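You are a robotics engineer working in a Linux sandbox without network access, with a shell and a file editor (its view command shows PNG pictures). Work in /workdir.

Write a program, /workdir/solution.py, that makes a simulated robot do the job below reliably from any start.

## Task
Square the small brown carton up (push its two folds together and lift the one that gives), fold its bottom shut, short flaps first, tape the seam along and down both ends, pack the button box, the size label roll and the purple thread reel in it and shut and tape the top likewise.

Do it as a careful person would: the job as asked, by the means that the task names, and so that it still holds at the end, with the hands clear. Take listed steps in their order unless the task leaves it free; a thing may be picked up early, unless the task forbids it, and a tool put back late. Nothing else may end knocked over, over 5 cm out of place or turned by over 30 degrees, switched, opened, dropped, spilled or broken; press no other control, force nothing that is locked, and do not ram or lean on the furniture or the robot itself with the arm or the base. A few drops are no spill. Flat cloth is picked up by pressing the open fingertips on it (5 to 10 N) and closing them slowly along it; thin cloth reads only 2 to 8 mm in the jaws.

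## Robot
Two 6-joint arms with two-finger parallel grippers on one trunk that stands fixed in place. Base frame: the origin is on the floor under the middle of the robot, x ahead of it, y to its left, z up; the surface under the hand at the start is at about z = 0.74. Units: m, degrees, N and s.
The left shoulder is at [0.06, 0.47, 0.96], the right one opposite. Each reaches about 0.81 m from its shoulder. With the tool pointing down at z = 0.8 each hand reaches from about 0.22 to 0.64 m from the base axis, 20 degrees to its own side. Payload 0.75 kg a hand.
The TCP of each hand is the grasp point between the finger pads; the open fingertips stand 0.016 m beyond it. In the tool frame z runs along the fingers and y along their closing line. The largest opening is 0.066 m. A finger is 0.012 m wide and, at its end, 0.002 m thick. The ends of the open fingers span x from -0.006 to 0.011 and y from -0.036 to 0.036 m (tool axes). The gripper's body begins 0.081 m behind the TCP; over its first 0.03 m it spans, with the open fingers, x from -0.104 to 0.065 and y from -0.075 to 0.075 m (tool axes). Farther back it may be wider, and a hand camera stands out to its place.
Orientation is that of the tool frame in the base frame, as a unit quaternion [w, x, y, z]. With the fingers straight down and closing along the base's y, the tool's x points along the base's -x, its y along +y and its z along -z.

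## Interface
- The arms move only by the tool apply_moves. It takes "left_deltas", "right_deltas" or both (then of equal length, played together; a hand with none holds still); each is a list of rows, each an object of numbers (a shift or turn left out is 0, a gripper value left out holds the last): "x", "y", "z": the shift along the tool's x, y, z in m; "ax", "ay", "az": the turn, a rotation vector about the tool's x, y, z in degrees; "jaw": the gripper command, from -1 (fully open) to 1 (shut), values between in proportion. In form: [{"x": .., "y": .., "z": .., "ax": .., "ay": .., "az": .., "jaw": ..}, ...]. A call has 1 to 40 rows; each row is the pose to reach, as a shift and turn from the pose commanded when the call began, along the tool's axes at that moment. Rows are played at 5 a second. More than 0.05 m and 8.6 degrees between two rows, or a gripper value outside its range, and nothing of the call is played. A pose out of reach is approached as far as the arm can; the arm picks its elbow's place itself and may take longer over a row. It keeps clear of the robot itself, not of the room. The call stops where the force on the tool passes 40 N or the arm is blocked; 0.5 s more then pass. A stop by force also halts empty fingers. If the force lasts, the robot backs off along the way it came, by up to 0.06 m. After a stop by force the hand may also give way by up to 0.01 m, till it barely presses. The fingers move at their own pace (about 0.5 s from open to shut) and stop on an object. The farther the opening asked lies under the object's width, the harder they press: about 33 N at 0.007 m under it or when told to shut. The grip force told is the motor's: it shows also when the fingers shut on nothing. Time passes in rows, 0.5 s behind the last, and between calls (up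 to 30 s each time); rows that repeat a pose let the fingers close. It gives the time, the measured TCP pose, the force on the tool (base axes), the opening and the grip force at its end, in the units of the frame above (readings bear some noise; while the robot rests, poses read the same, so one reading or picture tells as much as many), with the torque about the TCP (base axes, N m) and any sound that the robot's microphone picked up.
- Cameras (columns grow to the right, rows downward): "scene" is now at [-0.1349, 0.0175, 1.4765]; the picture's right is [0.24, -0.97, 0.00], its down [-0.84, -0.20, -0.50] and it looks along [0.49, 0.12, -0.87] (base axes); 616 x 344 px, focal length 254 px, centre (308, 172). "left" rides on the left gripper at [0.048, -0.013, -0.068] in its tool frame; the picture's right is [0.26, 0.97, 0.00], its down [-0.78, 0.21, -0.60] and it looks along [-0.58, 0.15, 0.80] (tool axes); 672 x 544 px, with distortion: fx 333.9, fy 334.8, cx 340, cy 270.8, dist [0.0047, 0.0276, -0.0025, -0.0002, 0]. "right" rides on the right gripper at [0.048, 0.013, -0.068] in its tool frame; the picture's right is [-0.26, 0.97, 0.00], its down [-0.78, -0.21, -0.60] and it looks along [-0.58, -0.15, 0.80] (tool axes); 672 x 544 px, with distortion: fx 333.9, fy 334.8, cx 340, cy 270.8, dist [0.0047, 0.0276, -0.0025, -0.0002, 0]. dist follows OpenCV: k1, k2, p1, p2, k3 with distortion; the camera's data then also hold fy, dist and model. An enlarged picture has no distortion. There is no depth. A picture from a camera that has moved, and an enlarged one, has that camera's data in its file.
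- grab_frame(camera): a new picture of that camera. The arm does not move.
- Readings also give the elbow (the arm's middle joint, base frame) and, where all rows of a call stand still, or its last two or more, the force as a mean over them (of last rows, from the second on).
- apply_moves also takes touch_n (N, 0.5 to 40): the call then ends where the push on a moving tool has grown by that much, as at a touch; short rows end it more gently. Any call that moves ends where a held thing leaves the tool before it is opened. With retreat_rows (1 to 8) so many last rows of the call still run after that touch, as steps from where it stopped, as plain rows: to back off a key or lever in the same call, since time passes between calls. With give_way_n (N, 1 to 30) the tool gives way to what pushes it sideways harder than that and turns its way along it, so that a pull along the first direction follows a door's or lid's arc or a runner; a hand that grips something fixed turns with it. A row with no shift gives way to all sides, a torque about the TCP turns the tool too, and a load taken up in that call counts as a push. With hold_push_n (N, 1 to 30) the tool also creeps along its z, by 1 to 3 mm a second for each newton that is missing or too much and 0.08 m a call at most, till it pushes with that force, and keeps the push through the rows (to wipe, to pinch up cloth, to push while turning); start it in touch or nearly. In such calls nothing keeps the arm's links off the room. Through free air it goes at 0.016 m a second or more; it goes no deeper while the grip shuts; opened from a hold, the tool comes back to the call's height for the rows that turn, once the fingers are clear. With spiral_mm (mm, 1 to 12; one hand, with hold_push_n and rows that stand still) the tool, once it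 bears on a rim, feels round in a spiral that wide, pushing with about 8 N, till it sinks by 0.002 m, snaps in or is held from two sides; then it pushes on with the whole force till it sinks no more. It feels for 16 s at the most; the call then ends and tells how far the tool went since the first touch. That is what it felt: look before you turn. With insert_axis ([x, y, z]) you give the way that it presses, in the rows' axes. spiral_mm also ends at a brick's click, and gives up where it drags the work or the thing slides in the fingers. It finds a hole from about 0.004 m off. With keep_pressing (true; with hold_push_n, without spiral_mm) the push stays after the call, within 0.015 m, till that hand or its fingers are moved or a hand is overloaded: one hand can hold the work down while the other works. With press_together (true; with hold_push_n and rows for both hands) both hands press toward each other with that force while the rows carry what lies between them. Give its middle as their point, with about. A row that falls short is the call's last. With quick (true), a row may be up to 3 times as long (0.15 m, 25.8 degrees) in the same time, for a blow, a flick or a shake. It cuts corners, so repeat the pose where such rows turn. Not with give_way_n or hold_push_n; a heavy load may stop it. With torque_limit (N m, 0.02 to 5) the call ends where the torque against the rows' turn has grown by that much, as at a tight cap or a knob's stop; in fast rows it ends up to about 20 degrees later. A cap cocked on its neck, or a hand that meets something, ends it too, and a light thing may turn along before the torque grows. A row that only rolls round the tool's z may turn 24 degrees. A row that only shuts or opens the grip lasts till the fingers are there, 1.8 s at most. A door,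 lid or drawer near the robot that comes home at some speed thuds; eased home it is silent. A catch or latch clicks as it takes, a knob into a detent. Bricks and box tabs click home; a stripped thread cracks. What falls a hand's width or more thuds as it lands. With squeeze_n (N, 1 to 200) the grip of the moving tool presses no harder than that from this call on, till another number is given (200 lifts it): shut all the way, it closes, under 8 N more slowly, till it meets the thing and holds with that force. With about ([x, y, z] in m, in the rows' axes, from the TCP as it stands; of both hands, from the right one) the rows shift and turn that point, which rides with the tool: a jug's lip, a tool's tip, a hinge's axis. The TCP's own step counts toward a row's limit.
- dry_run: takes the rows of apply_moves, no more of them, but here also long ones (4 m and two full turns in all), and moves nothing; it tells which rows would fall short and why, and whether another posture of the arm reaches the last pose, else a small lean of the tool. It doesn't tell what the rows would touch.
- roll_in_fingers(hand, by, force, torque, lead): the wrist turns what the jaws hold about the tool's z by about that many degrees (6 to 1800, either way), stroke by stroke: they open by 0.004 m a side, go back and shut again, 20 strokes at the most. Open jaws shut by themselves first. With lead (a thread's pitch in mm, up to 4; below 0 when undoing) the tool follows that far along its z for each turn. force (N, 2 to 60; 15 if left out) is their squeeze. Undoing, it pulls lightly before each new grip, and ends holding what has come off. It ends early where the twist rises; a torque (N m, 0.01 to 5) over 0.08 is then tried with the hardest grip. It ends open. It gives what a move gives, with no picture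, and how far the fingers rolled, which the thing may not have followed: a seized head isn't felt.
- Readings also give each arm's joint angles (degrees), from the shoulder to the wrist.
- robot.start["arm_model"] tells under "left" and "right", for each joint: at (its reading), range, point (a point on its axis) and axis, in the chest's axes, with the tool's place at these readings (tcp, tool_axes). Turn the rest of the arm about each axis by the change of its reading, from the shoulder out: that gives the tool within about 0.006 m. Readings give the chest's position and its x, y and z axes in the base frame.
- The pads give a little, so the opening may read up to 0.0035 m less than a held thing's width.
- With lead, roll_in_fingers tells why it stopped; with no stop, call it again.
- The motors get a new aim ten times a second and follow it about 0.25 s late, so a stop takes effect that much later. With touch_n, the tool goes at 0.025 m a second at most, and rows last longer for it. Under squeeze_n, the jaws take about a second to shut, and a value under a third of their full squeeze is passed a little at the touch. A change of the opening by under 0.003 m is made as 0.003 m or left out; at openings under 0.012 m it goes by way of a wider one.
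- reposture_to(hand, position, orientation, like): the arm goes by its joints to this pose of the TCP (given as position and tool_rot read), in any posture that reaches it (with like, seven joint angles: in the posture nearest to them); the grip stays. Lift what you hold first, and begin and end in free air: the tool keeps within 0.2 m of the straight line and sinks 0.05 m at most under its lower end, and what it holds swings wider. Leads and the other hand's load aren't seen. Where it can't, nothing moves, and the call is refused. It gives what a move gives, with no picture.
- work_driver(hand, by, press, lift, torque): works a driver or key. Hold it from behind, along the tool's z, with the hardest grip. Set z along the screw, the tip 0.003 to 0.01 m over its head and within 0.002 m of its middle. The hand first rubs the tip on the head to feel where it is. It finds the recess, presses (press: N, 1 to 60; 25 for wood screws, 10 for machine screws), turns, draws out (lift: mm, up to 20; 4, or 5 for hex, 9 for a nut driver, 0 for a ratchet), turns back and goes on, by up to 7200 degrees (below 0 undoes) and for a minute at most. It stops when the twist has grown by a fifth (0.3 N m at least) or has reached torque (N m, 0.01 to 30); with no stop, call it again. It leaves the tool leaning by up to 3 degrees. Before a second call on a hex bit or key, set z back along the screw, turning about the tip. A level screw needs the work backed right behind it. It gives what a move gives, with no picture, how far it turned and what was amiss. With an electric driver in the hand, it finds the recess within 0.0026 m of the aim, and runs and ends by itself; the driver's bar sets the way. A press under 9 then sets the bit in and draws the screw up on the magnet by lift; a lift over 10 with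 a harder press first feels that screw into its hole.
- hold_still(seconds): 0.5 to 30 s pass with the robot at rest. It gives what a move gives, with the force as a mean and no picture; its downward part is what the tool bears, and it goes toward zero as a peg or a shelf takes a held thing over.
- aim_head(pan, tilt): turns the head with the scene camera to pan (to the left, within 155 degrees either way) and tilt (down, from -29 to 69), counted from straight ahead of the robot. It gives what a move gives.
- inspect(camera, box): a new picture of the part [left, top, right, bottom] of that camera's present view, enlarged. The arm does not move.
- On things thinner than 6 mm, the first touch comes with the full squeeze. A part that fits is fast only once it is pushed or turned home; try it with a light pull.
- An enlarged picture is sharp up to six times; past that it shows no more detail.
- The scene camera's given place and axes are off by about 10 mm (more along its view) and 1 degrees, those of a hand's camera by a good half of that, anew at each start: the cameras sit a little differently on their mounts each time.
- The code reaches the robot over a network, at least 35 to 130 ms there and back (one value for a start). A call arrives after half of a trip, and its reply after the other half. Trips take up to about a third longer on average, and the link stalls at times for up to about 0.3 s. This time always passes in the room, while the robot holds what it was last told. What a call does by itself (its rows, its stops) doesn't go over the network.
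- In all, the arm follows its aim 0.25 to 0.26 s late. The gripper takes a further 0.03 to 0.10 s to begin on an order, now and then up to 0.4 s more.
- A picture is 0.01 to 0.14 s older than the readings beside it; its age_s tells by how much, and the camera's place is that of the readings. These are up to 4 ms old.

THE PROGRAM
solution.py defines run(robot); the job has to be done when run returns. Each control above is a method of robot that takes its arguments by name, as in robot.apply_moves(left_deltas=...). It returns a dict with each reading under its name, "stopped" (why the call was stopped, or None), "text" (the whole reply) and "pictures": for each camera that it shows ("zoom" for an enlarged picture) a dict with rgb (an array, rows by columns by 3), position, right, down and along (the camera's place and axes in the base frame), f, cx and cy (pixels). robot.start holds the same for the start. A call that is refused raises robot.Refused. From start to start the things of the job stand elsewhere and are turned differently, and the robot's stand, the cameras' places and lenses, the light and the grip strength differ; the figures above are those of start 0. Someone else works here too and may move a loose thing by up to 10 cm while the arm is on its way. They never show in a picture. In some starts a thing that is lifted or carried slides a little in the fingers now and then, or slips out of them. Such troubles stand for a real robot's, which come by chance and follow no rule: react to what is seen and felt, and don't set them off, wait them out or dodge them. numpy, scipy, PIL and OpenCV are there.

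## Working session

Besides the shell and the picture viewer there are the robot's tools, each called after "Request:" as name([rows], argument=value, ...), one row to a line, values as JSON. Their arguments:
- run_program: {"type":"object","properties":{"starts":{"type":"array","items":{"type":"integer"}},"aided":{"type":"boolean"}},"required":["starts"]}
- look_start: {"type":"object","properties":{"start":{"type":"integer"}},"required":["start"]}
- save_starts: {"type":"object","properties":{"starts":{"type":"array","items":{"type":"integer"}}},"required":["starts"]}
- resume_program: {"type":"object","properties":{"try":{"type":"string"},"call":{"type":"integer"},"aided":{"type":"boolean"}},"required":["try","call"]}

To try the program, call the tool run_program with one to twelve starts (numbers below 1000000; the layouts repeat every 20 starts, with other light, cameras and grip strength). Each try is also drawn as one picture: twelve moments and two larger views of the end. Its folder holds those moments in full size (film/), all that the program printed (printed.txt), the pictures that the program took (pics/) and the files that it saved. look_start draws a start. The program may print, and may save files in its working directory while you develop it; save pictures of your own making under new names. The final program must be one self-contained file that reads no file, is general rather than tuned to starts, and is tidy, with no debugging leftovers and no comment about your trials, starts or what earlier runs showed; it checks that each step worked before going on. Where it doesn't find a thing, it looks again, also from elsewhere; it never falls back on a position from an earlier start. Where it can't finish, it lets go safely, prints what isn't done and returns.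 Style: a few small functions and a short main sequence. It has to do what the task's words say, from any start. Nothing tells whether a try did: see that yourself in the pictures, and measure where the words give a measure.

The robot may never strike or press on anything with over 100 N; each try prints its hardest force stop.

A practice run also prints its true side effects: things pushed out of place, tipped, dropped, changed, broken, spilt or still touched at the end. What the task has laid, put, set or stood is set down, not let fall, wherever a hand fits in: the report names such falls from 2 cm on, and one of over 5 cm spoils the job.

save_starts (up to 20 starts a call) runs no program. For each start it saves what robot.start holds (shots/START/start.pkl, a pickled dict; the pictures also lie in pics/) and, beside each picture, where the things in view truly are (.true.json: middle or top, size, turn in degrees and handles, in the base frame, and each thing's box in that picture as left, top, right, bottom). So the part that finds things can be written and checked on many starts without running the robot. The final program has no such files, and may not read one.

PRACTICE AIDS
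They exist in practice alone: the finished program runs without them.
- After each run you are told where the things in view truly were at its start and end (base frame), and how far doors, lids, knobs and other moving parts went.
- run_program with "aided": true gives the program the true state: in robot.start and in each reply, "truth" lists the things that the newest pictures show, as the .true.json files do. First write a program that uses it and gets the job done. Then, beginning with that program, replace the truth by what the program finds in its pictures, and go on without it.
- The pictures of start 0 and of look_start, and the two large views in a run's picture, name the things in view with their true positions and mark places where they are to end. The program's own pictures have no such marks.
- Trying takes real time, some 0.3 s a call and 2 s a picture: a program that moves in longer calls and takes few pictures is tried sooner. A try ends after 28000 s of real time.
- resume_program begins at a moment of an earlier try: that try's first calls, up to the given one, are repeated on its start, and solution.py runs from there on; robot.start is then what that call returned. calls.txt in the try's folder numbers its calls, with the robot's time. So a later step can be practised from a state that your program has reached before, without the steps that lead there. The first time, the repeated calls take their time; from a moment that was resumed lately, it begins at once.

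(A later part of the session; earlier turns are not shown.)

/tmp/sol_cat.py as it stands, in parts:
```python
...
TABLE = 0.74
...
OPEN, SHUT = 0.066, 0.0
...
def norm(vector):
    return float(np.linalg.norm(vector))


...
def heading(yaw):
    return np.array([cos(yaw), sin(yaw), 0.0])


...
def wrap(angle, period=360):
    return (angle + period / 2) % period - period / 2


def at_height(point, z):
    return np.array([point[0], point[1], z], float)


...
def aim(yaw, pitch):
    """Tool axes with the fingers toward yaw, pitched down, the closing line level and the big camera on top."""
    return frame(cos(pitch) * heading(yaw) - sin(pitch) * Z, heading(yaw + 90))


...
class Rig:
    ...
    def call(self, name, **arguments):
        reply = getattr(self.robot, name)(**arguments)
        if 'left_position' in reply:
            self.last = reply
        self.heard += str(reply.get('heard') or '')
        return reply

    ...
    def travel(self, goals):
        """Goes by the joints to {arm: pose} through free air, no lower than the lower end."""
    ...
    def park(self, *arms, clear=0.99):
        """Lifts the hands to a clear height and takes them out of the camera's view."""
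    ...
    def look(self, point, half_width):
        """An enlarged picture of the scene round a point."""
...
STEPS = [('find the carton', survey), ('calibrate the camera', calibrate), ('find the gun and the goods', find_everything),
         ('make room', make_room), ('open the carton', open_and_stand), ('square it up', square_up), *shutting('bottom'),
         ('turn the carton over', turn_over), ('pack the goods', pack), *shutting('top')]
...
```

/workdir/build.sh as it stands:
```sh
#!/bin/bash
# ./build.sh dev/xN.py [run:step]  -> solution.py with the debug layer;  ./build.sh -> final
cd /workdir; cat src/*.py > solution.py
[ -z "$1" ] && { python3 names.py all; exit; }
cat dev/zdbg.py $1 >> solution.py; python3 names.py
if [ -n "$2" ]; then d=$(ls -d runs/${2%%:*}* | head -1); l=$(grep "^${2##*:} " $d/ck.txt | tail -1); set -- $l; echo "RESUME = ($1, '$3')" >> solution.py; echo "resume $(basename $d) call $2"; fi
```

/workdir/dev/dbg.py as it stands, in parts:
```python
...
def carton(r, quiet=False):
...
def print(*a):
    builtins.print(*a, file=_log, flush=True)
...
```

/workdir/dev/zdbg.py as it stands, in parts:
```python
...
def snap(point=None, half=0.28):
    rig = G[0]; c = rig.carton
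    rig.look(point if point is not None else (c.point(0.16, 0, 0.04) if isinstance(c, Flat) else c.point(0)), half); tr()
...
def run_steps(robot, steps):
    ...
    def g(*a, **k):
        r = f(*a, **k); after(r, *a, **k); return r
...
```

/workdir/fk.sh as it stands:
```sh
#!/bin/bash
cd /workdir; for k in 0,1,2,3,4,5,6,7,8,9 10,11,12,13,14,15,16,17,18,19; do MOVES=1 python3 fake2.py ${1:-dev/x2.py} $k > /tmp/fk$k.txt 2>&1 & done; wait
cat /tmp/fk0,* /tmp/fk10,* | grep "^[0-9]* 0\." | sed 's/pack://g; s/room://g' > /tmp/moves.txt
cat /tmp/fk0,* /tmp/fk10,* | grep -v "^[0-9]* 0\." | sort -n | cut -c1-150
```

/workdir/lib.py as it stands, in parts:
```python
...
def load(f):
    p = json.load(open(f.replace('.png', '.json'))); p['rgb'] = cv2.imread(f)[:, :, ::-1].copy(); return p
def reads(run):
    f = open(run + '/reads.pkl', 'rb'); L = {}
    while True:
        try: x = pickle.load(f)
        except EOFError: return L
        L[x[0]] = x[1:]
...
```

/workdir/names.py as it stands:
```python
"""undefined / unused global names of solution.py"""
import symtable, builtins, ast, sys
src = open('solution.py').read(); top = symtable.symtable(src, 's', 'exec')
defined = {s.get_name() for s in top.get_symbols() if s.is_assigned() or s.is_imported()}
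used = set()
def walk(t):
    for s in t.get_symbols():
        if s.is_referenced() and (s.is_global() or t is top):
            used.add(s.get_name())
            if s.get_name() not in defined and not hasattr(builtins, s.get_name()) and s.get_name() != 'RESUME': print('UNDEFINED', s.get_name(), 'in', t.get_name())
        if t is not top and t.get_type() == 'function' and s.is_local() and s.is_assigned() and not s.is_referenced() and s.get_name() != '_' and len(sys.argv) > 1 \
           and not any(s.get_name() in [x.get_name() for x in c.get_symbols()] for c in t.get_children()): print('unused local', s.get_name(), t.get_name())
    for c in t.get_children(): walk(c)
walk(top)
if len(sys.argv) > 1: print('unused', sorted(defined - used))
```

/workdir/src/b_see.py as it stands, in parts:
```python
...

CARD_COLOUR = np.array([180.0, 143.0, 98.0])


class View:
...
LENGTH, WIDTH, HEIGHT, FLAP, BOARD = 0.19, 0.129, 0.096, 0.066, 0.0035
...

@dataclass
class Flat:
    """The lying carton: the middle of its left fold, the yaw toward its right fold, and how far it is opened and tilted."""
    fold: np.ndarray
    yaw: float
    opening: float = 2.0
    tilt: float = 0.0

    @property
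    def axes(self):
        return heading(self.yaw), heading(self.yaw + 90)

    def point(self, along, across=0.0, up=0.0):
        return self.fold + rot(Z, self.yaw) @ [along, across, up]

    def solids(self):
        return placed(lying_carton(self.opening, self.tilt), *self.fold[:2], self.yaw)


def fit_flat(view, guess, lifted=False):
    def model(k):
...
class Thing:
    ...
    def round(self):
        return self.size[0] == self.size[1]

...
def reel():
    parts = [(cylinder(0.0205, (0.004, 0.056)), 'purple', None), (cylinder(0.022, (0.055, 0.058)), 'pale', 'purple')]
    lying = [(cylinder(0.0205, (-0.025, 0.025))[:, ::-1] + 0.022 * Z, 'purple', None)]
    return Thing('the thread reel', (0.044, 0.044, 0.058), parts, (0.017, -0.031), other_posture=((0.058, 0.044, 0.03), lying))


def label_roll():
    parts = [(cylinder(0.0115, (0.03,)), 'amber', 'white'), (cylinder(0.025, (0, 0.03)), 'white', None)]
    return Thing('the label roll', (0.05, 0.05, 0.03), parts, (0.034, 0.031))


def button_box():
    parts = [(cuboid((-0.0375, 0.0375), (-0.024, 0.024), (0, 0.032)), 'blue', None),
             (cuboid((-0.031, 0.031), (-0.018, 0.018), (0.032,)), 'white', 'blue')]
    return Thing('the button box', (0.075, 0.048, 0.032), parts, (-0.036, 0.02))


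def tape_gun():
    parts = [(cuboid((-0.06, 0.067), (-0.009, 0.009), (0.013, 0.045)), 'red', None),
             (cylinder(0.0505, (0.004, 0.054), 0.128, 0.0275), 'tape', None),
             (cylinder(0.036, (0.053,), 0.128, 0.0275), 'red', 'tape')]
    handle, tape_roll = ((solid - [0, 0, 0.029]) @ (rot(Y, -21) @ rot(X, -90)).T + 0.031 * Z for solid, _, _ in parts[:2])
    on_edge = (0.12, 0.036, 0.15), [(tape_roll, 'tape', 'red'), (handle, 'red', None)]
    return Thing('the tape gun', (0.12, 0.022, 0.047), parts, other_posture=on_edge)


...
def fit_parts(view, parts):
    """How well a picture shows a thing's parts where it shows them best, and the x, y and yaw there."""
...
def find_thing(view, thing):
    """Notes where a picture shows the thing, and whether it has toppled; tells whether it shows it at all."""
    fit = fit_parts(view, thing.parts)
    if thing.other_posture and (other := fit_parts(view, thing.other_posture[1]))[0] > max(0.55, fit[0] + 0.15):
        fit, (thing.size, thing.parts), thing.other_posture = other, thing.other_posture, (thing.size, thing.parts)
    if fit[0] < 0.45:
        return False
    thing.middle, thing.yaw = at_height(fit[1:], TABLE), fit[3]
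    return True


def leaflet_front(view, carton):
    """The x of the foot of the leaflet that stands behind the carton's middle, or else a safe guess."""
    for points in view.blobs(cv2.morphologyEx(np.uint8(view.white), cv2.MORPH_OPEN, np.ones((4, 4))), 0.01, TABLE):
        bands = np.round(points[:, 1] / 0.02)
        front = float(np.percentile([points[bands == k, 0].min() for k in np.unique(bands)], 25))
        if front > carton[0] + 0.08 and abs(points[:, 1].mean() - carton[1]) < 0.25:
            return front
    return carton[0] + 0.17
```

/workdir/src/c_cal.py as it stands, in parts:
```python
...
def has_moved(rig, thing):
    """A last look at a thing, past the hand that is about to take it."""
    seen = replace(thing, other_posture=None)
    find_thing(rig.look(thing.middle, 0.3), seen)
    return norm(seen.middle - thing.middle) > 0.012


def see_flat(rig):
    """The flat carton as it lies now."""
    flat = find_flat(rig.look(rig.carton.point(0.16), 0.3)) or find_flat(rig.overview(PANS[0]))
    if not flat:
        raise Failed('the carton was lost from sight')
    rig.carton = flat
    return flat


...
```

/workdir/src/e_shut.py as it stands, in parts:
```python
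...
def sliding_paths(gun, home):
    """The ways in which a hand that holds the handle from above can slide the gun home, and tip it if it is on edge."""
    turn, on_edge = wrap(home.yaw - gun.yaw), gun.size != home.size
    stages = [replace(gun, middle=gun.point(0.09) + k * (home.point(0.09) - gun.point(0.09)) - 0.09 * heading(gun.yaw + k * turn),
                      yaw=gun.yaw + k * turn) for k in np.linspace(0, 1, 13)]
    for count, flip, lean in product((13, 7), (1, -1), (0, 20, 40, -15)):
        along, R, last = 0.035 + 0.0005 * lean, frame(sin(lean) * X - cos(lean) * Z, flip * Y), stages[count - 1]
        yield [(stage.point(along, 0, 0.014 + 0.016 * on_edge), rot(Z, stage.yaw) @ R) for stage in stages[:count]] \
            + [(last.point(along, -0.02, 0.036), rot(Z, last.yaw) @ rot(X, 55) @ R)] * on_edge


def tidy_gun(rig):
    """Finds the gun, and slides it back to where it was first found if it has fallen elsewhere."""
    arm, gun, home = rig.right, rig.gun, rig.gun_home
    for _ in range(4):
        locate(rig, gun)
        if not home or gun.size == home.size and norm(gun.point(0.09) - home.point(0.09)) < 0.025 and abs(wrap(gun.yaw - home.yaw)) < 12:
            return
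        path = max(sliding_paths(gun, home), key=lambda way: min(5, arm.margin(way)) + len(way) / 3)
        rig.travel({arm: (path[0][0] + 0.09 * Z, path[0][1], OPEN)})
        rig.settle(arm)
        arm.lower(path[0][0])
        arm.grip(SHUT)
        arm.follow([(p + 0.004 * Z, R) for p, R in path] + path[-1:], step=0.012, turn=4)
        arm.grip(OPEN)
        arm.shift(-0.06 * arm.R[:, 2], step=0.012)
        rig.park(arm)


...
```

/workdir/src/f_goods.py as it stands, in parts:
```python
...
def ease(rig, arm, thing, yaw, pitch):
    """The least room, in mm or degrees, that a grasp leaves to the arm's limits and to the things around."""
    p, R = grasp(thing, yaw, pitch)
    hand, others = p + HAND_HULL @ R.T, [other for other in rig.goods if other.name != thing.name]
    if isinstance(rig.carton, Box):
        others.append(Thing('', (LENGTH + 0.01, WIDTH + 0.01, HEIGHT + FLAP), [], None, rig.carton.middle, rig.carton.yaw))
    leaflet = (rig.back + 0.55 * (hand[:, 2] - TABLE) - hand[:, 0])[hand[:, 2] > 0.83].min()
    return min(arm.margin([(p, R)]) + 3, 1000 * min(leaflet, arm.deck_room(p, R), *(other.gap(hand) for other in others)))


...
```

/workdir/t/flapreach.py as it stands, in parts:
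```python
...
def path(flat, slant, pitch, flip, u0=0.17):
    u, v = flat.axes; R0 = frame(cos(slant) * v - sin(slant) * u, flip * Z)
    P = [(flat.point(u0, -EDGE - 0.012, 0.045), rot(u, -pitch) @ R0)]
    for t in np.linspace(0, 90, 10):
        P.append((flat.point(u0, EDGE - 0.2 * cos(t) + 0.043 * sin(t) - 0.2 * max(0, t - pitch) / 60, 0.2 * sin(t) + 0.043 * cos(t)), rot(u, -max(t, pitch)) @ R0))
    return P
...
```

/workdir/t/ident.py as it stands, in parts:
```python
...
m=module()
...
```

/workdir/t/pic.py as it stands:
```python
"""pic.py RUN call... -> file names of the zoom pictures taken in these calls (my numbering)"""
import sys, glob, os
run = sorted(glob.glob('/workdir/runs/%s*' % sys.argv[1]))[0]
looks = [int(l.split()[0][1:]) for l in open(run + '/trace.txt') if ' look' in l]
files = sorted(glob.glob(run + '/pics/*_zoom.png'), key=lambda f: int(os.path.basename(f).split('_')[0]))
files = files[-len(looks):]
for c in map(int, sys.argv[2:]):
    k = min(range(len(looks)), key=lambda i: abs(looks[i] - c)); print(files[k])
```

View /tmp/m.png

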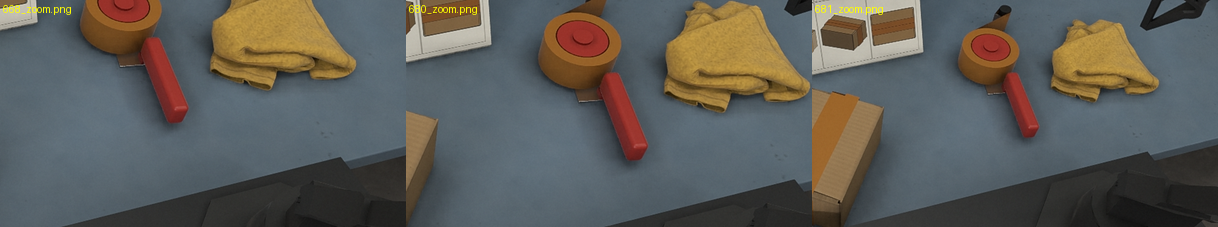

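```bash
cd /workdir && python3 - <<'E'
p='src/b_see.py'; s=open(p).read()
old=s[s.index("@dataclass\nclass Thing"):s.index("    @property\n    def round")]
new='''@dataclass
class Thing:
    """A loose thing: its size and parts (each with its colour and the colour that it covers) in its usual posture
    and, if it may topple, in its other one; its place on the carton's floor; and how it was last seen."""
    name: str
    postures: list
    slot: tuple = None
    middle: np.ndarray = None
    yaw: float = 0.0
    toppled: bool = False

    @property
    def size(self):
        return self.postures[self.toppled][0]

    @property
    def parts(self):
        return self.postures[self.toppled][1]

'''
s=s.replace(old,new)
s=s.replace("Thing('the thread reel', (0.044, 0.044, 0.058), parts, (0.017, -0.031), other_posture=((0.058, 0.044, 0.03), lying))","Thing('the thread reel', [((0.044, 0.044, 0.058), parts), ((0.058, 0.044, 0.03), lying)], (0.017, -0.031))")
s=s.replace("Thing('the label roll', (0.05, 0.05, 0.03), parts, (0.034, 0.031))","Thing('the label roll', [((0.05, 0.05, 0.03), parts)], (0.034, 0.031))")
s=s.replace("Thing('the button box', (0.075, 0.048, 0.032), parts, (-0.036, 0.02))","Thing('the button box', [((0.075, 0.048, 0.032), parts)], (-0.036, 0.02))")
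s=s.replace('''    on_edge = (0.12, 0.036, 0.15), [(tape_roll, 'tape', 'red'), (handle, 'red', None)]
    return Thing('the tape gun', (0.12, 0.022, 0.047), parts, other_posture=on_edge)''','''    on_edge = [(tape_roll, 'tape', 'red'), (handle, 'red', None)]
    return Thing('the tape gun', [((0.12, 0.022, 0.047), parts), ((0.12, 0.036, 0.15), on_edge)])''')
old=s[s.index("    fit = fit_parts(view, thing.parts)"):s.index("def leaflet_front")]
new='''    fits = [fit_parts(view, parts) for _, parts in thing.postures]
    toppled = bool(fits[-1][0] > max(0.55, fits[0][0] + 0.15))
    agreement, x, y, yaw = fits[toppled]
    if agreement > LEAST_AGREEMENT:
        thing.middle, thing.yaw, thing.toppled = np.array([x, y, TABLE]), yaw, toppled
    return agreement > LEAST_AGREEMENT


'''
s=s.replace(old,new)
s=s.replace("CARD_COLOUR = np.array([180.0, 143.0, 98.0])\n","CARD_COLOUR = np.array([180.0, 143.0, 98.0])\nLEAST_AGREEMENT = 0.45\n")
open(p,'w').write(s)
p='src/c_cal.py'; s=open(p).read()
old=s[s.index("    seen = replace(thing, other_posture=None)"):s.index("def see_flat")]
new='''    agreement, x, y, _ = fit_parts(rig.look(thing.middle, 0.3), thing.parts)
    return agreement > LEAST_AGREEMENT and norm(thing.middle[:2] - [x, y]) > 0.012


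'''
s=s.replace(old,new); open(p,'w').write(s)
p='src/e_shut.py'; s=open(p).read()
s=s.replace("turn, on_edge = wrap(home.yaw - gun.yaw), gun.size != home.size","turn = wrap(home.yaw - gun.yaw)").replace("0.016 * on_edge","0.016 * gun.toppled").replace("] * on_edge","] * gun.toppled")
s=s.replace("if not home or gun.size == home.size and norm(","if not home or not gun.toppled and norm(")
open(p,'w').write(s)
p='src/f_goods.py'; s=open(p).read()
s=s.replace("Thing('', (LENGTH + 0.01, WIDTH + 0.01, HEIGHT + FLAP), [], None, rig.carton.middle, rig.carton.yaw)","Thing('', [((LENGTH + 0.01, WIDTH + 0.01, HEIGHT + FLAP), [])], None, rig.carton.middle, rig.carton.yaw)")
open(p,'w').write(s)
E
grep -n "other_posture\|Thing(" src/*.py fake*.py | cut -c1-140
cat > t/gooddrop.py <<'E'
import sys,glob,pickle,re,os,numpy as np
N=('button box','size label roll','purple thread reel')
for d in sorted(glob.glob('/workdir/runs/0[7-9]*')+glob.glob('/workdir/runs/1*')):
    if not os.path.exists(d+'/reads.pkl') or not os.path.exists(d+'/trace.txt'): continue
    if len(sys.argv)>1 and not any(os.path.basename(d).startswith(a) for a in sys.argv[1:]): continue
    R=[]
    with open(d+'/reads.pkl','rb') as f:
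        while True:
            try: R.append(pickle.load(f))
            except Exception: break
    tr={int(l.split()[0][1:]):l for l in open(d+'/trace.txt') if ' t' in l[:10]}
    for i,r in enumerate(R):
        l=tr.get(r[0],'')
        st=str(r[1].get('stopped'))
        if 'held thing' in st and re.search('pick_up|set_down|put_in|set_asi',l):
            h='left' if 'left hand' in st else 'right'; p=np.array(r[1][h+'_position'])
            T=R[min(len(R)-1,i+8)][2]; n=min(N,key=lambda k:np.linalg.norm(np.array(T[k]['centre'])[:2]-p[:2])); g=T[n]
            print(os.path.basename(d), r[0], l.split()[2][:24], h[0], p.round(2), n[-6:], g['centre'], 'tilt',g['tilt'])
E
python3 t/gooddrop.py
```

```text
src/b_see.py:291:    return Thing('the thread reel', [((0.044, 0.044, 0.058), parts), ((0.058, 0.044, 0.03), lying)], (0.017, -0.031))
src/b_see.py:296:    return Thing('the label roll', [((0.05, 0.05, 0.03), parts)], (0.034, 0.031))
src/b_see.py:302:    return Thing('the button box', [((0.075, 0.048, 0.032), parts)], (-0.036, 0.02))
src/b_see.py:311:    return Thing('the tape gun', [((0.12, 0.022, 0.047), parts), ((0.12, 0.036, 0.15), on_edge)])
src/f_goods.py:23:        others.append(Thing('', [((LENGTH + 0.01, WIDTH + 0.01, HEIGHT + FLAP), [])], None, rig.carton.middle, rig.carton.
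089_start12 692 put_in1549<pack1572 r [ 0.53 -0.02  0.91] on box [0.521, -0.004, 0.756] tilt 0
091_start6 343 set_aside1522<pack1575 l [0.37 0.05 0.82] on box [0.365, 0.052, 0.756] tilt 0
092_start36 419 travel350<set_aside1558 l [0.3  0.14 0.85] on box [0.275, 0.115, 0.756] tilt 0
094_start40 363 put_in1594<pack1618 r [0.36 0.12 0.83] on box [0.36, 0.113, 0.756] tilt 0
094_start41 455 pick_up1513<pack1617 r [0.29 0.06 0.83] on box [0.292, 0.043, 0.756] tilt 0
```

```bash
cd /workdir && python3 - <<'E'
import cv2,subprocess
f=subprocess.check_output('python3 t/pic.py 094_start22 42',shell=True).decode().split()[0]
a=cv2.imread(f); b=cv2.imread('runs/094_start24/film/'+sorted(__import__('os').listdir('runs/094_start24/film'))[-1])
print(a.shape,b.shape, sorted(__import__('os').listdir('runs/094_start24/film')))
cv2.imwrite('/tmp/m.png',cv2.resize(a[0:170,60:400],None,fx=3,fy=3,interpolation=cv2.INTER_CUBIC))
E
```

```text
(344, 616, 3) (400, 640, 3) ['00_0s.png', '01_35s.png', '02_86s.png', '03_127s.png', '04_235s.png', '05_364s.png', '06_590s.png', '07_812s.png', '08_1010s.png', '09_1208s.png', '10_1457s.png', '11_1462s.png']
```

View /tmp/m.png

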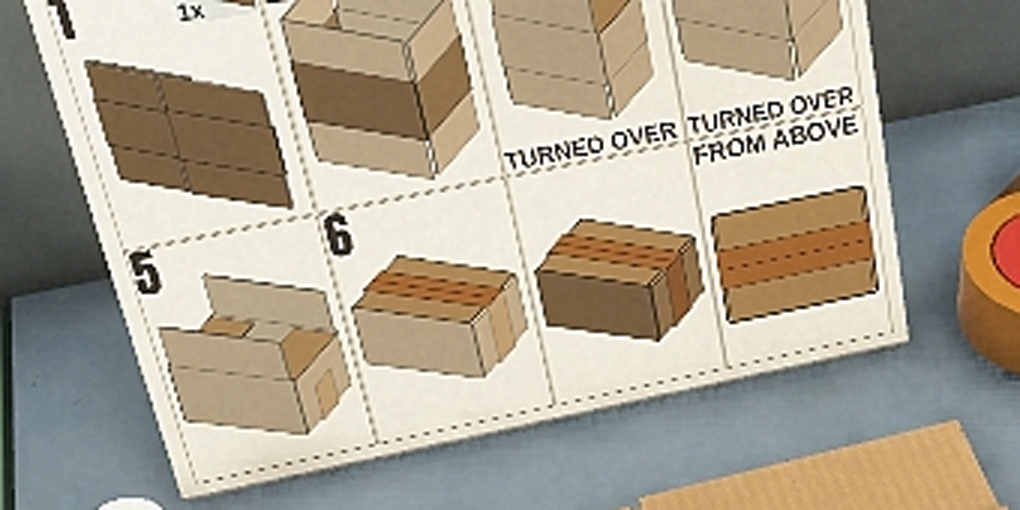

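```bash
cd /workdir && cat > dev/x2.py <<'E'
def look(rig):
    snap(half=0.22)
    box, arm = rig.carton, rig.right
    rig.travel({arm: (at_height(box.middle + 0.235 * heading(-66), 0.86), aim(100, 80), OPEN)})
    pic = rig.call('grab_frame', camera='right')['pictures']['right']
    cv2.imwrite('far.png', np.asarray(pic['rgb'])[:, :, ::-1])
    rig.park(arm)
TEST = [s for _, s in STEPS] + [look]
def run(robot): run_steps(robot, TEST)
E
./build.sh | grep -v "unused local"; ./fk.sh 2>&1 | grep -v "^[0-9]\|^park" | tail; ./build.sh dev/x2.py >/dev/null
```

```text
unused ['run']
    try: step(rig)
    try: step(rig)
  File "/tmp/sol_cat.py", line 1820, in look
  File "/tmp/sol_cat.py", line 1820, in look
  File "/workdir/fake2.py", line 107, in <module>
  File "/workdir/fake2.py", line 107, in <module>
KeyError: 'right'
KeyError: 'right'
Traceback (most recent call last):
Traceback (most recent call last):
```

Request:
run_program(starts=[48,26,29,30,54,55,56,58,59,72,113,43], aided=true)

```text
start 48: the program ran to its end; ended at 1484 s after 607 calls; force stops 0; side effects: none; picture: runs/097_start48/film.png
truly, at the start (base frame, m): small brown carton middle [0.353, -0.155, 0.742], turned -84.0 degrees; button box middle [0.515, 0.116, 0.756], turned 68.0 degrees; small brown carton inside top [0.311, -0.159, 0.808], turned -84.0 degrees; size label roll middle [0.369, 0.071, 0.755], turned -30.0 degrees; purple thread reel middle [0.497, 0.021, 0.769], turned 119.0 degrees; small brown carton back top flap middle [0.447, -0.276, 0.75], turned to 0.0 degrees (shut 90.0, open 0.0); small brown carton back wall middle [0.366, -0.284, 0.75], turned to 178.0 degrees (shut 90.0, open 0.0); small brown carton back bottom flap middle [0.285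, -0.292, 0.75], turned to 0.0 degrees (shut 90.0, open 0.0); small brown carton front top flap middle [0.434, -0.147, 0.742], turned to 0.0 degrees (shut 90.0, open 0.0); green thumb knob middle [0.349, 0.21, 0.757], turned -90.0 degrees; small brown carton left top flap middle [0.427, -0.117, 0.748], turned to 0.0 degrees (shut 90.0, open 0.0); blue thumb knob middle [0.401, 0.21, 0.757], turned -90.0 degrees; small brown carton left wall middle [0.35, -0.125, 0.748], turned to 2.0 degrees (shut 90.0, open 0.0); carton leaflet middle [0.636, -0.16, 0.873], turned -90.0 degrees; yellow thumb knob middle [0.453, 0.21, 0.757], turned -90.0 degrees; small brown carton front bottom flap middle [0.272, -0.163, 0.742], turned to 0.0 degrees (shut 90.0, open 0.0)
truly, at the end (base frame, m): small brown carton middle [0.406, -0.108, 0.79], turned -35.0 degrees; button box middle [0.347, -0.122, 0.763], turned 56.0 degrees; small brown carton inside top [0.367, -0.163, 0.748], turned -35.0 degrees; size label roll middle [0.416, -0.161, 0.762], turned -76.0 degrees; purple thread reel middle [0.364, -0.189, 0.774], turned -39.0 degrees; tension spring middle [0.349, 0.26, 0.757], turned -90.0 degrees; eyelet bar middle [0.362, 0.44, 0.75], turned -88.0 degrees; tension spring middle [0.401, 0.26, 0.757], turned -90.0 degrees; green thumb knob middle [0.349, 0.21, 0.757], turned -90.0 degrees; blue thumb knob middle [0.401, 0.21, 0.757], turned -90.0 degrees; tension spring middle [0.453, 0.26, 0.757], turned -90.0 degrees; spring peg board middle [0.427, 0.235, 0.747], turned -90.0 degrees; yellow thumb knob middle [0.453, 0.21, 0.757], turned -90.0 degrees; yellow t-shirt middle [0.436, -0.707, 0.763], its own corners (two of the hem, then the upper outer ends) [[0.347,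 -0.727, 0.742], [0.417, -0.786, 0.755], [0.491, -0.795, 0.751], [0.401, -0.606, 0.741]], the middle of its top edge [0.543, -0.74, 0.754], 24% lying open; red thumb knob middle [0.505, 0.21, 0.757], turned -90.0 degrees; small brown carton back top flap middle [0.351, -0.192, 0.838], turned to 89.9 degrees (shut 90.0, open 0.0)
truly, parts that move: small brown carton back top flap turns from 90 (shut) to 0 (open) degrees: 0 at the start, -2.2 to 90.5 on the way, 89.9 at the end; small brown carton back wall turns from 90 (shut) to 0 (open) degrees: 178 at the start, 46 to 178 on the way, 91.9 at the end; small brown carton back bottom flap turns from 90 (shut) to 0 (open) degrees: 0 at the start, -1.4 to 90.4 on the way, 90 at the end; small brown carton front top flap turns from 90 (shut) to 0 (open) degrees: 0 at the start, -3 to 90.4 on the way, 90.4 at the end; small brown carton left top flap turns from 90 (shut) to 0 (open) degrees: 0 at the start, 0 to 143.8 on the way, 90.1 at the end; small brown carton left wall turns from 90 (shut) to 0 (open) degrees: 2 at the start, 2 to 134.1 on the way, 88.1 at the end; small brown carton front bottom flap turns from 90 (shut) to 0 (open) degrees: 0 at the start, -0.6 to 90.4 on the way, 90 at the end; small brown carton left bottom flap turns from 90 (shut) to 0 (open) degrees: 0 at the start, -1 to 145.1 on the way, 89.7 at the end

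start 26: the program ran to its end; ended at 1453 s after 589 calls; force stops 0; side effects: none; picture: runs/097_start26/film.png
truly, at the start (base frame, m): small brown carton middle [0.477, -0.115, 0.742], turned -90.0 degrees; button box middle [0.369, 0.05, 0.756], turned -152.0 degrees; small brown carton inside top [0.435, -0.115, 0.808], turned -90.0 degrees; size label roll middle [0.498, 0.131, 0.755], turned 73.0 degrees; purple thread reel middle [0.507, 0.04, 0.769], turned -40.0 degrees; green thumb knob middle [0.449, 0.21, 0.757], turned -90.0 degrees; small brown carton back bottom flap middle [0.396, -0.245, 0.75], turned to 0.0 degrees (shut 90.0, open 0.0); small brown carton back wall middle [0.477, -0.245, 0.75], turned to 178.0 degrees (shut 90.0, open 0.0); tension spring middle [0.449, 0.26, 0.757], turned -90.0 degrees; blue thumb knob middle [0.501, 0.21, 0.757], turned -90.0 degrees; small brown carton left bottom flap middle [0.4, -0.085, 0.748], turned to 0.0 degrees (shut 90.0, open 0.0); tension spring middle [0.501, 0.26, 0.757], turned -90.0 degrees; small brown carton front bottom flap middle [0.396, -0.115, 0.742], turned to 0.0 degrees (shut 90.0, open 0.0); small brown carton back top flap middle [0.558, -0.245, 0.75], turned to 0.0 degrees (shut 90.0, open 0.0); yellow thumb knob middle [0.553, 0.21, 0.757], turned -90.0 degrees; small brown carton left wall middle [0.477, -0.085, 0.748], turned to 2.0 degrees (shut 90.0, open 0.0)
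truly, at the end (base frame, m): small brown carton middle [0.469, -0.092, 0.79], turned -35.0 degrees; button box middle [0.409, -0.105, 0.763], turned -125.0 degrees; small brown carton inside top [0.431, -0.147, 0.748], turned -35.0 degrees; size label roll middle [0.484, -0.138, 0.762], turned 12.0 degrees; purple thread reel middle [0.424, -0.179, 0.772], turned 171.0 degrees; tension spring middle [0.449, 0.26, 0.757], turned -90.0 degrees; eyelet bar middle [0.462, 0.44, 0.75], turned -88.0 degrees; green thumb knob middle [0.449, 0.21, 0.757], turned -90.0 degrees; tension spring middle [0.501, 0.26, 0.757], turned -90.0 degrees; blue thumb knob middle [0.501, 0.21, 0.757], turned -90.0 degrees; red tape gun middle [0.531, -0.456, 0.769], turned 11.0 degrees; spring peg board middle [0.527, 0.235, 0.747], turned -90.0 degrees; tension spring middle [0.553, 0.26, 0.757], turned -90.0 degrees; yellow t-shirt middle [0.536, -0.707, 0.763], its own corners (two of the hem, then the upper outer ends) [[0.447, -0.727, 0.742], [0.517, -0.786, 0.755], [0.591, -0.795, 0.751], [0.501, -0.606, 0.741]], the middle of its top edge [0.643, -0.74, 0.754], 24% lying open
truly, parts that move: small brown carton back bottom flap turns from 90 (shut) to 0 (open) degrees: 0 at the start, -3.6 to 90.4 on the way, 90 at the end; small brown carton back wall turns from 90 (shut) to 0 (open) degrees: 178 at the start, 46.7 to 178 on the way, 92.5 at the end; small brown carton left bottom flap turns from 90 (shut) to 0 (open) degrees: 0 at the start, -1 to 142 on the way, 89.6 at the end; small brown carton front bottom flap turns from 90 (shut) to 0 (open) degrees: 0 at the start, -1.3 to 90.4 on the way, 90 at the end; small brown carton back top flap turns from 90 (shut) to 0 (open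) degrees: 0 at the start, -1.5 to 90.4 on the way, 89.1 at the end; small brown carton left wall turns from 90 (shut) to 0 (open) degrees: 2 at the start, 2 to 133.3 on the way, 87.5 at the end; small brown carton right bottom flap turns from 90 (shut) to 0 (open) degrees: -0 at the start, -0.2 to 144.2 on the way, 89.6 at the end; small brown carton left top flap turns from 90 (shut) to 0 (open) degrees: 0 at the start, -0.9 to 142.6 on the way, 90 at the end

start 29: the program ran to its end; ended at 1666 s after 670 calls; force stops 0; side effects: none; picture: runs/097_start29/film.png
truly, at the start (base frame, m): small brown carton middle [0.392, -0.007, 0.742], turned -91.0 degrees; button box middle [0.338, 0.154, 0.756], turned -165.0 degrees; small brown carton inside top [0.35, -0.006, 0.808], turned -91.0 degrees; size label roll middle [0.476, 0.189, 0.755], turned 77.0 degrees; purple thread reel middle [0.55, 0.195, 0.769], turned -101.0 degrees; green thumb knob middle [0.399, 0.31, 0.757], turned -90.0 degrees; small brown carton back bottom flap middle [0.308, -0.135, 0.75], turned to 0.0 degrees (shut 90.0, open 0.0); small brown carton back wall middle [0.389, -0.137, 0.75], turned to 178.0 degrees (shut 90.0, open 0.0); blue thumb knob middle [0.451, 0.31, 0.757], turned -90.0 degrees; tension spring middle [0.399, 0.36, 0.757], turned -90.0 degrees; small brown carton left wall middle [0.393, 0.023, 0.748], turned to 2.0 degrees (shut 90.0, open 0.0); small brown carton front bottom flap middle [0.311, -0.005, 0.742], turned to 0.0 degrees (shut 90.0, open 0.0); small brown carton left bottom flap middle [0.315, 0.025, 0.748], turned to 0.0 degrees (shut 90.0, open 0.0); yellow thumb knob middle [0.503, 0.31, 0.757], turned -90.0 degrees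; small brown carton back top flap middle [0.47, -0.139, 0.75], turned to 0.0 degrees (shut 90.0, open 0.0); spring peg board middle [0.477, 0.335, 0.747], turned -90.0 degrees
truly, at the end (base frame, m): small brown carton middle [0.41, -0.046, 0.79], turned -34.0 degrees; button box middle [0.352, -0.057, 0.763], turned 54.0 degrees; size label roll middle [0.424, -0.088, 0.762], turned -137.0 degrees; purple thread reel middle [0.358, -0.131, 0.773], turned -116.0 degrees; tension spring middle [0.399, 0.36, 0.757], turned -90.0 degrees; green thumb knob middle [0.399, 0.31, 0.757], turned -90.0 degrees; blue thumb knob middle [0.451, 0.31, 0.757], turned -90.0 degrees; yellow t-shirt middle [0.486, -0.607, 0.763], its own corners (two of the hem, then the upper outer ends) [[0.397, -0.627, 0.742], [0.467, -0.686, 0.755], [0.541, -0.695, 0.751], [0.451, -0.506, 0.741]], the middle of its top edge [0.593, -0.64, 0.754], 24% lying open; spring peg board middle [0.477, 0.335, 0.747], turned -90.0 degrees; red tape gun middle [0.439, -0.382, 0.769], turned 11.0 degrees; eyelet bar middle [0.412, 0.54, 0.75], turned -88.0 degrees; yellow thumb knob middle [0.503, 0.31, 0.757], turned -90.0 degrees; tension spring middle [0.555, 0.36, 0.757], turned -90.0 degrees; red thumb knob middle [0.555, 0.31, 0.757], turned -90.0 degrees
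truly, parts that move: small brown carton back bottom flap turns from 90 (shut) to 0 (open) degrees: 0 at the start, -3 to 90.4 on the way, 90 at the end; small brown carton back wall turns from 90 (shut) to 0 (open) degrees: 178 at the start, 48.4 to 178 on the way, 91.4 at the end; small brown carton left wall turns from 90 (shut) to 0 (open) degrees: 2 at the start, 2 to 131.6 on the way, 88.6 at the end; small brown carton front bottom flap turns from 90 (shut) to 0 (open) degrees: 0 at the start, -1.2 to 90.4 on the way, 90 at the end; small brown carton left bottom flap turns from 90 (shut) to 0 (open) degrees: 0 at the start, -0.5 to 145.1 on the way, 89.6 at the end; small brown carton back top flap turns from 90 (shut) to 0 (open) degrees: 0 at the start, -2 to 90.4 on the way, 89.2 at the end; small brown carton front top flap turns from 90 (shut) to 0 (open) degrees: 0 at the start, -0.9 to 90.4 on the way, 90.4 at the end; small brown carton left top flap turns from 90 (shut) to 0 (open) degrees: 0 at the start, -0.6 to 144.7 on the way, 90.1 at the end

start 30: the program ran to its end; ended at 1645 s after 669 calls; force stops 0; side effects: none; picture: runs/097_start30/film.png
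truly, at the start (base frame, m): small brown carton middle [0.377, -0.115, 0.742], turned -90.0 degrees; button box middle [0.303, 0.113, 0.756], turned 119.0 degrees; small brown carton inside top [0.335, -0.115, 0.808], turned -90.0 degrees; size label roll middle [0.464, 0.099, 0.755], turned 118.0 degrees; purple thread reel middle [0.543, 0.099, 0.769], turned 142.0 degrees; blue thumb knob middle [0.401, 0.21, 0.757], turned -90.0 degrees; green thumb knob middle [0.349, 0.21, 0.757], turned -90.0 degrees; yellow thumb knob middle [0.453, 0.21, 0.757], turned -90.0 degrees; small brown carton back wall middle [0.377, -0.245, 0.75], turned to 178.0 degrees (shut 90.0, open 0.0); small brown carton left wall middle [0.377, -0.085, 0.748], turned to 2.0 degrees (shut 90.0, open 0.0); tension spring middle [0.401, 0.26, 0.757], turned -90.0 degrees; small brown carton back top flap middle [0.458, -0.245, 0.75], turned to 0.0 degrees (shut 90.0, open 0.0); spring peg board middle [0.427, 0.235, 0.747], turned -90.0 degrees; tension spring middle [0.349, 0.26, 0.757], turned -90.0 degrees; small brown carton back bottom flap middle [0.296, -0.245, 0.75], turned to 0.0 degrees (shut 90.0, open 0.0); small brown carton front top flap middle [0.458, -0.115, 0.742], turned to 0.0 degrees (shut 90.0, open 0.0)
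truly, at the end (base frame, m): small brown carton middle [0.399, -0.073, 0.79], turned -36.0 degrees; button box middle [0.329, -0.093, 0.763], turned 56.0 degrees; size label roll middle [0.403, -0.129, 0.762], turned -103.0 degrees; purple thread reel middle [0.342, -0.166, 0.772], turned -122.0 degrees; tension spring middle [0.349, 0.26, 0.757], turned -90.0 degrees; eyelet bar middle [0.362, 0.44, 0.75], turned -88.0 degrees; red tape gun middle [0.425, -0.463, 0.769], turned 8.0 degrees; tension spring middle [0.401, 0.26, 0.757], turned -90.0 degrees; green thumb knob middle [0.349, 0.21, 0.757], turned -90.0 degrees; blue thumb knob middle [0.401, 0.21, 0.757], turned -90.0 degrees; tension spring middle [0.453, 0.26, 0.757], turned -90.0 degrees; spring peg board middle [0.427, 0.235, 0.747], turned -90.0 degrees; yellow t-shirt middle [0.436, -0.707, 0.763], its own corners (two of the hem, then the upper outer ends) [[0.347, -0.727, 0.742], [0.417, -0.786, 0.755], [0.491, -0.795, 0.751], [0.401, -0.606, 0.741]], the middle of its top edge [0.543, -0.74, 0.754], 24% lying open; yellow thumb knob middle [0.453, 0.21, 0.757], turned -90.0 degrees; tension spring middle [0.505, 0.26, 0.757], turned -90.0 degrees; red thumb knob middle [0.505, 0.21, 0.757], turned -90.0 degrees
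truly, parts that move: small brown carton back wall turns from 90 (shut) to 0 (open) degrees: 178 at the start, 48.2 to 178 on the way, 91.7 at the end; small brown carton left wall turns from 90 (shut) to 0 (open) degrees: 2 at the start, 2 to 131.8 on the way, 88.3 at the end; small brown carton back top flap turns from 90 (shut) to 0 (open) degrees: 0 at the start, -1.3 to 90.4 on the way, 88.2 at the end; small brown carton back bottom flap turns from 90 (shut) to 0 (open) degrees: 0 at the start, -1.3 to 90.4 on the way, 90 at the end; small brown carton front top flap turns from 90 (shut) to 0 (open) degrees: 0 at the start, -1.7 to 90.4 on the way, 90.4 at the end; small brown carton left top flap turns from 90 (shut) to 0 (open) degrees: 0 at the start, -0.5 to 140.7 on the way, 90 at the end; small brown carton left bottom flap turns from 90 (shut) to 0 (open) degrees: 0 at the start, -0.3 to 143.6 on the way, 89.6 at the end; small brown carton front bottom flap turns from 90 (shut) to 0 (open) degrees: 0 at the start, -1 to 90.4 on the way, 90 at the end

start 54: the program ran to its end; ended at 1763 s after 692 calls; force stops 0; side effects: none; picture: runs/097_start54/film.png
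truly, at the start (base frame, m): small brown carton middle [0.404, -0.177, 0.742], turned -103.0 degrees; button box middle [0.343, 0.044, 0.756], turned -17.0 degrees; small brown carton inside top [0.363, -0.167, 0.808], turned -103.0 degrees; size label roll middle [0.458, 0.054, 0.755], turned -153.0 degrees; purple thread reel middle [0.453, -0.02, 0.769], turned -180.0 degrees; green thumb knob middle [0.399, 0.16, 0.757], turned -90.0 degrees; small brown carton back top flap middle [0.454, -0.322, 0.75], turned to 0.0 degrees (shut 90.0, open 0.0); blue thumb knob middle [0.451, 0.16, 0.757], turned -90.0 degrees; tension spring middle [0.399, 0.21, 0.757], turned -90.0 degrees; small brown carton back wall middle [0.375, -0.304, 0.75], turned to 178.0 degrees (shut 90.0, open 0.0); tension spring middle [0.451, 0.21, 0.757], turned -90.0 degrees; yellow thumb knob middle [0.503, 0.16, 0.757], turned -90.0 degrees; spring peg board middle [0.477, 0.185, 0.747], turned -90.0 degrees; small brown carton back bottom flap middle [0.295, -0.285, 0.75], turned to 0.0 degrees (shut 90.0, open 0.0); red tape gun middle [0.516, -0.545, 0.769], turned -7.0 degrees; tension spring middle [0.503, 0.21, 0.757], turned -90.0 degrees
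truly, at the end (base frame, m): small brown carton middle [0.416, -0.11, 0.79], turned -37.0 degrees; button box middle [0.357, -0.122, 0.763], turned 53.0 degrees; small brown carton inside top [0.376, -0.164, 0.748], turned -37.0 degrees; size label roll middle [0.426, -0.167, 0.762], turned 179.0 degrees; purple thread reel middle [0.368, -0.202, 0.774], turned 8.0 degrees; eyelet bar middle [0.412, 0.39, 0.75], turned -88.0 degrees; tension spring middle [0.399, 0.21, 0.757], turned -90.0 degrees; tension spring middle [0.451, 0.21, 0.757], turned -90.0 degrees; green thumb knob middle [0.399, 0.16, 0.757], turned -90.0 degrees; red tape gun middle [0.513, -0.547, 0.769], turned -9.0 degrees; blue thumb knob middle [0.451, 0.16, 0.757], turned -90.0 degrees; tension spring middle [0.503, 0.21, 0.757], turned -90.0 degrees; spring peg board middle [0.477, 0.185, 0.747], turned -90.0 degrees; small brown carton back top flap middle [0.361, -0.194, 0.838], turned to 90.1 degrees (shut 90.0, open 0.0); small brown carton back wall middle [0.341, -0.221, 0.79], turned to 92.8 degrees (shut 90.0, open 0.0); yellow t-shirt middle [0.486, -0.757, 0.763], its own corners (two of the hem, then the upper outer ends) [[0.397, -0.777, 0.742], [0.467, -0.836, 0.755], [0.541, -0.845, 0.751], [0.451, -0.656, 0.741]], the middle of its top edge [0.593, -0.79, 0.754], 24% lying open
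truly, parts that move: small brown carton back top flap turns from 90 (shut) to 0 (open) degrees: 0 at the start, -0.6 to 90.4 on the way, 90.1 at the end; small brown carton back wall turns from 90 (shut) to 0 (open) degrees: 178 at the start, 47.5 to 178 on the way, 92.8 at the end; small brown carton back bottom flap turns from 90 (shut) to 0 (open) degrees: 0 at the start, -1.8 to 90.4 on the way, 90 at the end; small brown carton right bottom flap turns from 90 (shut) to 0 (open) degrees: -0 at the start, -0 to 144.1 on the way, 89.7 at the end; small brown carton front bottom flap turns from 90 (shut) to 0 (open) degrees: 0 at the start, -1.4 to 90.4 on the way, 90 at the end; small brown carton left bottom flap turns from 90 (shut) to 0 (open) degrees: 0 at the start, -0.7 to 143.6 on the way, 89.7 at the end; small brown carton left wall turns from 90 (shut) to 0 (open) degrees: 2 at the start, 2 to 132.5 on the way, 87.2 at the end; small brown carton left top flap turns from 90 (shut) to 0 (open) degrees: 0 at the start, 0 to 145.1 on the way, 90 at the end

start 55: the program ran to its end; ended at 1500 s after 601 calls; force stops 0; side effects: none; picture: runs/097_start55/film.png
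truly, at the start (base frame, m): small brown carton middle [0.343, -0.107, 0.742], turned -102.0 degrees; button box middle [0.306, 0.078, 0.756], turned 87.0 degrees; small brown carton inside top [0.302, -0.098, 0.808], turned -102.0 degrees; size label roll middle [0.432, 0.062, 0.755], turned -145.0 degrees; purple thread reel middle [0.486, 0.164, 0.769], turned 69.0 degrees; green thumb knob middle [0.349, 0.26, 0.757], turned -90.0 degrees; blue thumb knob middle [0.401, 0.26, 0.757], turned -90.0 degrees; small brown carton left bottom flap middle [0.274, -0.061, 0.748], turned to 0.0 degrees (shut 90.0, open 0.0); small brown carton left wall middle [0.35, -0.077, 0.748], turned to 2.0 degrees (shut 90.0, open 0.0); yellow thumb knob middle [0.453, 0.26, 0.757], turned -90.0 degrees; tension spring middle [0.349, 0.31, 0.757], turned -90.0 degrees; tension spring middle [0.401, 0.31, 0.757], turned -90.0 degrees; spring peg board middle [0.427, 0.285, 0.747], turned -90.0 degrees; small brown carton front bottom flap middle [0.264, -0.09, 0.742], turned to 0.0 degrees (shut 90.0, open 0.0); small brown carton left top flap middle [0.425, -0.093, 0.748], turned to 0.0 degrees (shut 90.0, open 0.0); red thumb knob middle [0.505, 0.26, 0.757], turned -90.0 degrees
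truly, at the end (base frame, m): small brown carton middle [0.312, -0.175, 0.79], turned 148.0 degrees; button box middle [0.319, -0.077, 0.763], turned 59.0 degrees; small brown carton inside top [0.347, -0.118, 0.748], turned 148.0 degrees; size label roll middle [0.39, -0.112, 0.762], turned -150.0 degrees; purple thread reel middle [0.332, -0.152, 0.772], turned 117.0 degrees; tension spring middle [0.349, 0.31, 0.757], turned -90.0 degrees; green thumb knob middle [0.349, 0.26, 0.757], turned -90.0 degrees; tension spring middle [0.401, 0.31, 0.757], turned -90.0 degrees; blue thumb knob middle [0.401, 0.26, 0.757], turned -90.0 degrees; eyelet bar middle [0.362, 0.49, 0.75], turned -88.0 degrees; tension spring middle [0.453, 0.31, 0.757], turned -90.0 degrees; spring peg board middle [0.427, 0.285, 0.747], turned -90.0 degrees; yellow t-shirt middle [0.436, -0.657, 0.763], its own corners (two of the hem, then the upper outer ends) [[0.347, -0.677, 0.742], [0.417, -0.736, 0.755], [0.491, -0.745, 0.751], [0.401, -0.556, 0.741]], the middle of its top edge [0.543, -0.69, 0.754], 24% lying open; yellow thumb knob middle [0.453, 0.26, 0.757], turned -90.0 degrees; red thumb knob middle [0.505, 0.26, 0.757], turned -90.0 degrees; red tape gun middle [0.525, -0.437, 0.769], turned 0.0 degrees
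truly, parts that move: small brown carton left bottom flap turns from 90 (shut) to 0 (open) degrees: 0 at the start, -2.1 to 143.9 on the way, 89.7 at the end; small brown carton left wall turns from 90 (shut) to 0 (open) degrees: 2 at the start, 2 to 133 on the way, 88.2 at the end; small brown carton front bottom flap turns from 90 (shut) to 0 (open) degrees: 0 at the start, -0.4 to 90.4 on the way, 90 at the end; small brown carton left top flap turns from 90 (shut) to 0 (open) degrees: 0 at the start, -1.6 to 143 on the way, 90 at the end; small brown carton back top flap turns from 90 (shut) to 0 (open) degrees: 0 at the start, -2.3 to 90.4 on the way, 90.4 at the end; small brown carton back wall turns from 90 (shut) to 0 (open) degrees: 178 at the start, 47 to 178 on the way, 91.8 at the end; small brown carton back bottom flap turns from 90 (shut) to 0 (open) degrees: 0 at the start, -2.3 to 90.4 on the way, 90 at the end; small brown carton front top flap turns from 90 (shut) to 0 (open) degrees: 0 at the start, -1.5 to 90.4 on the way, 90.2 at the end

start 56: the program ran to its end; ended at 1528 s after 594 calls; force stops 0; side effects: none; picture: runs/097_start56/film.png
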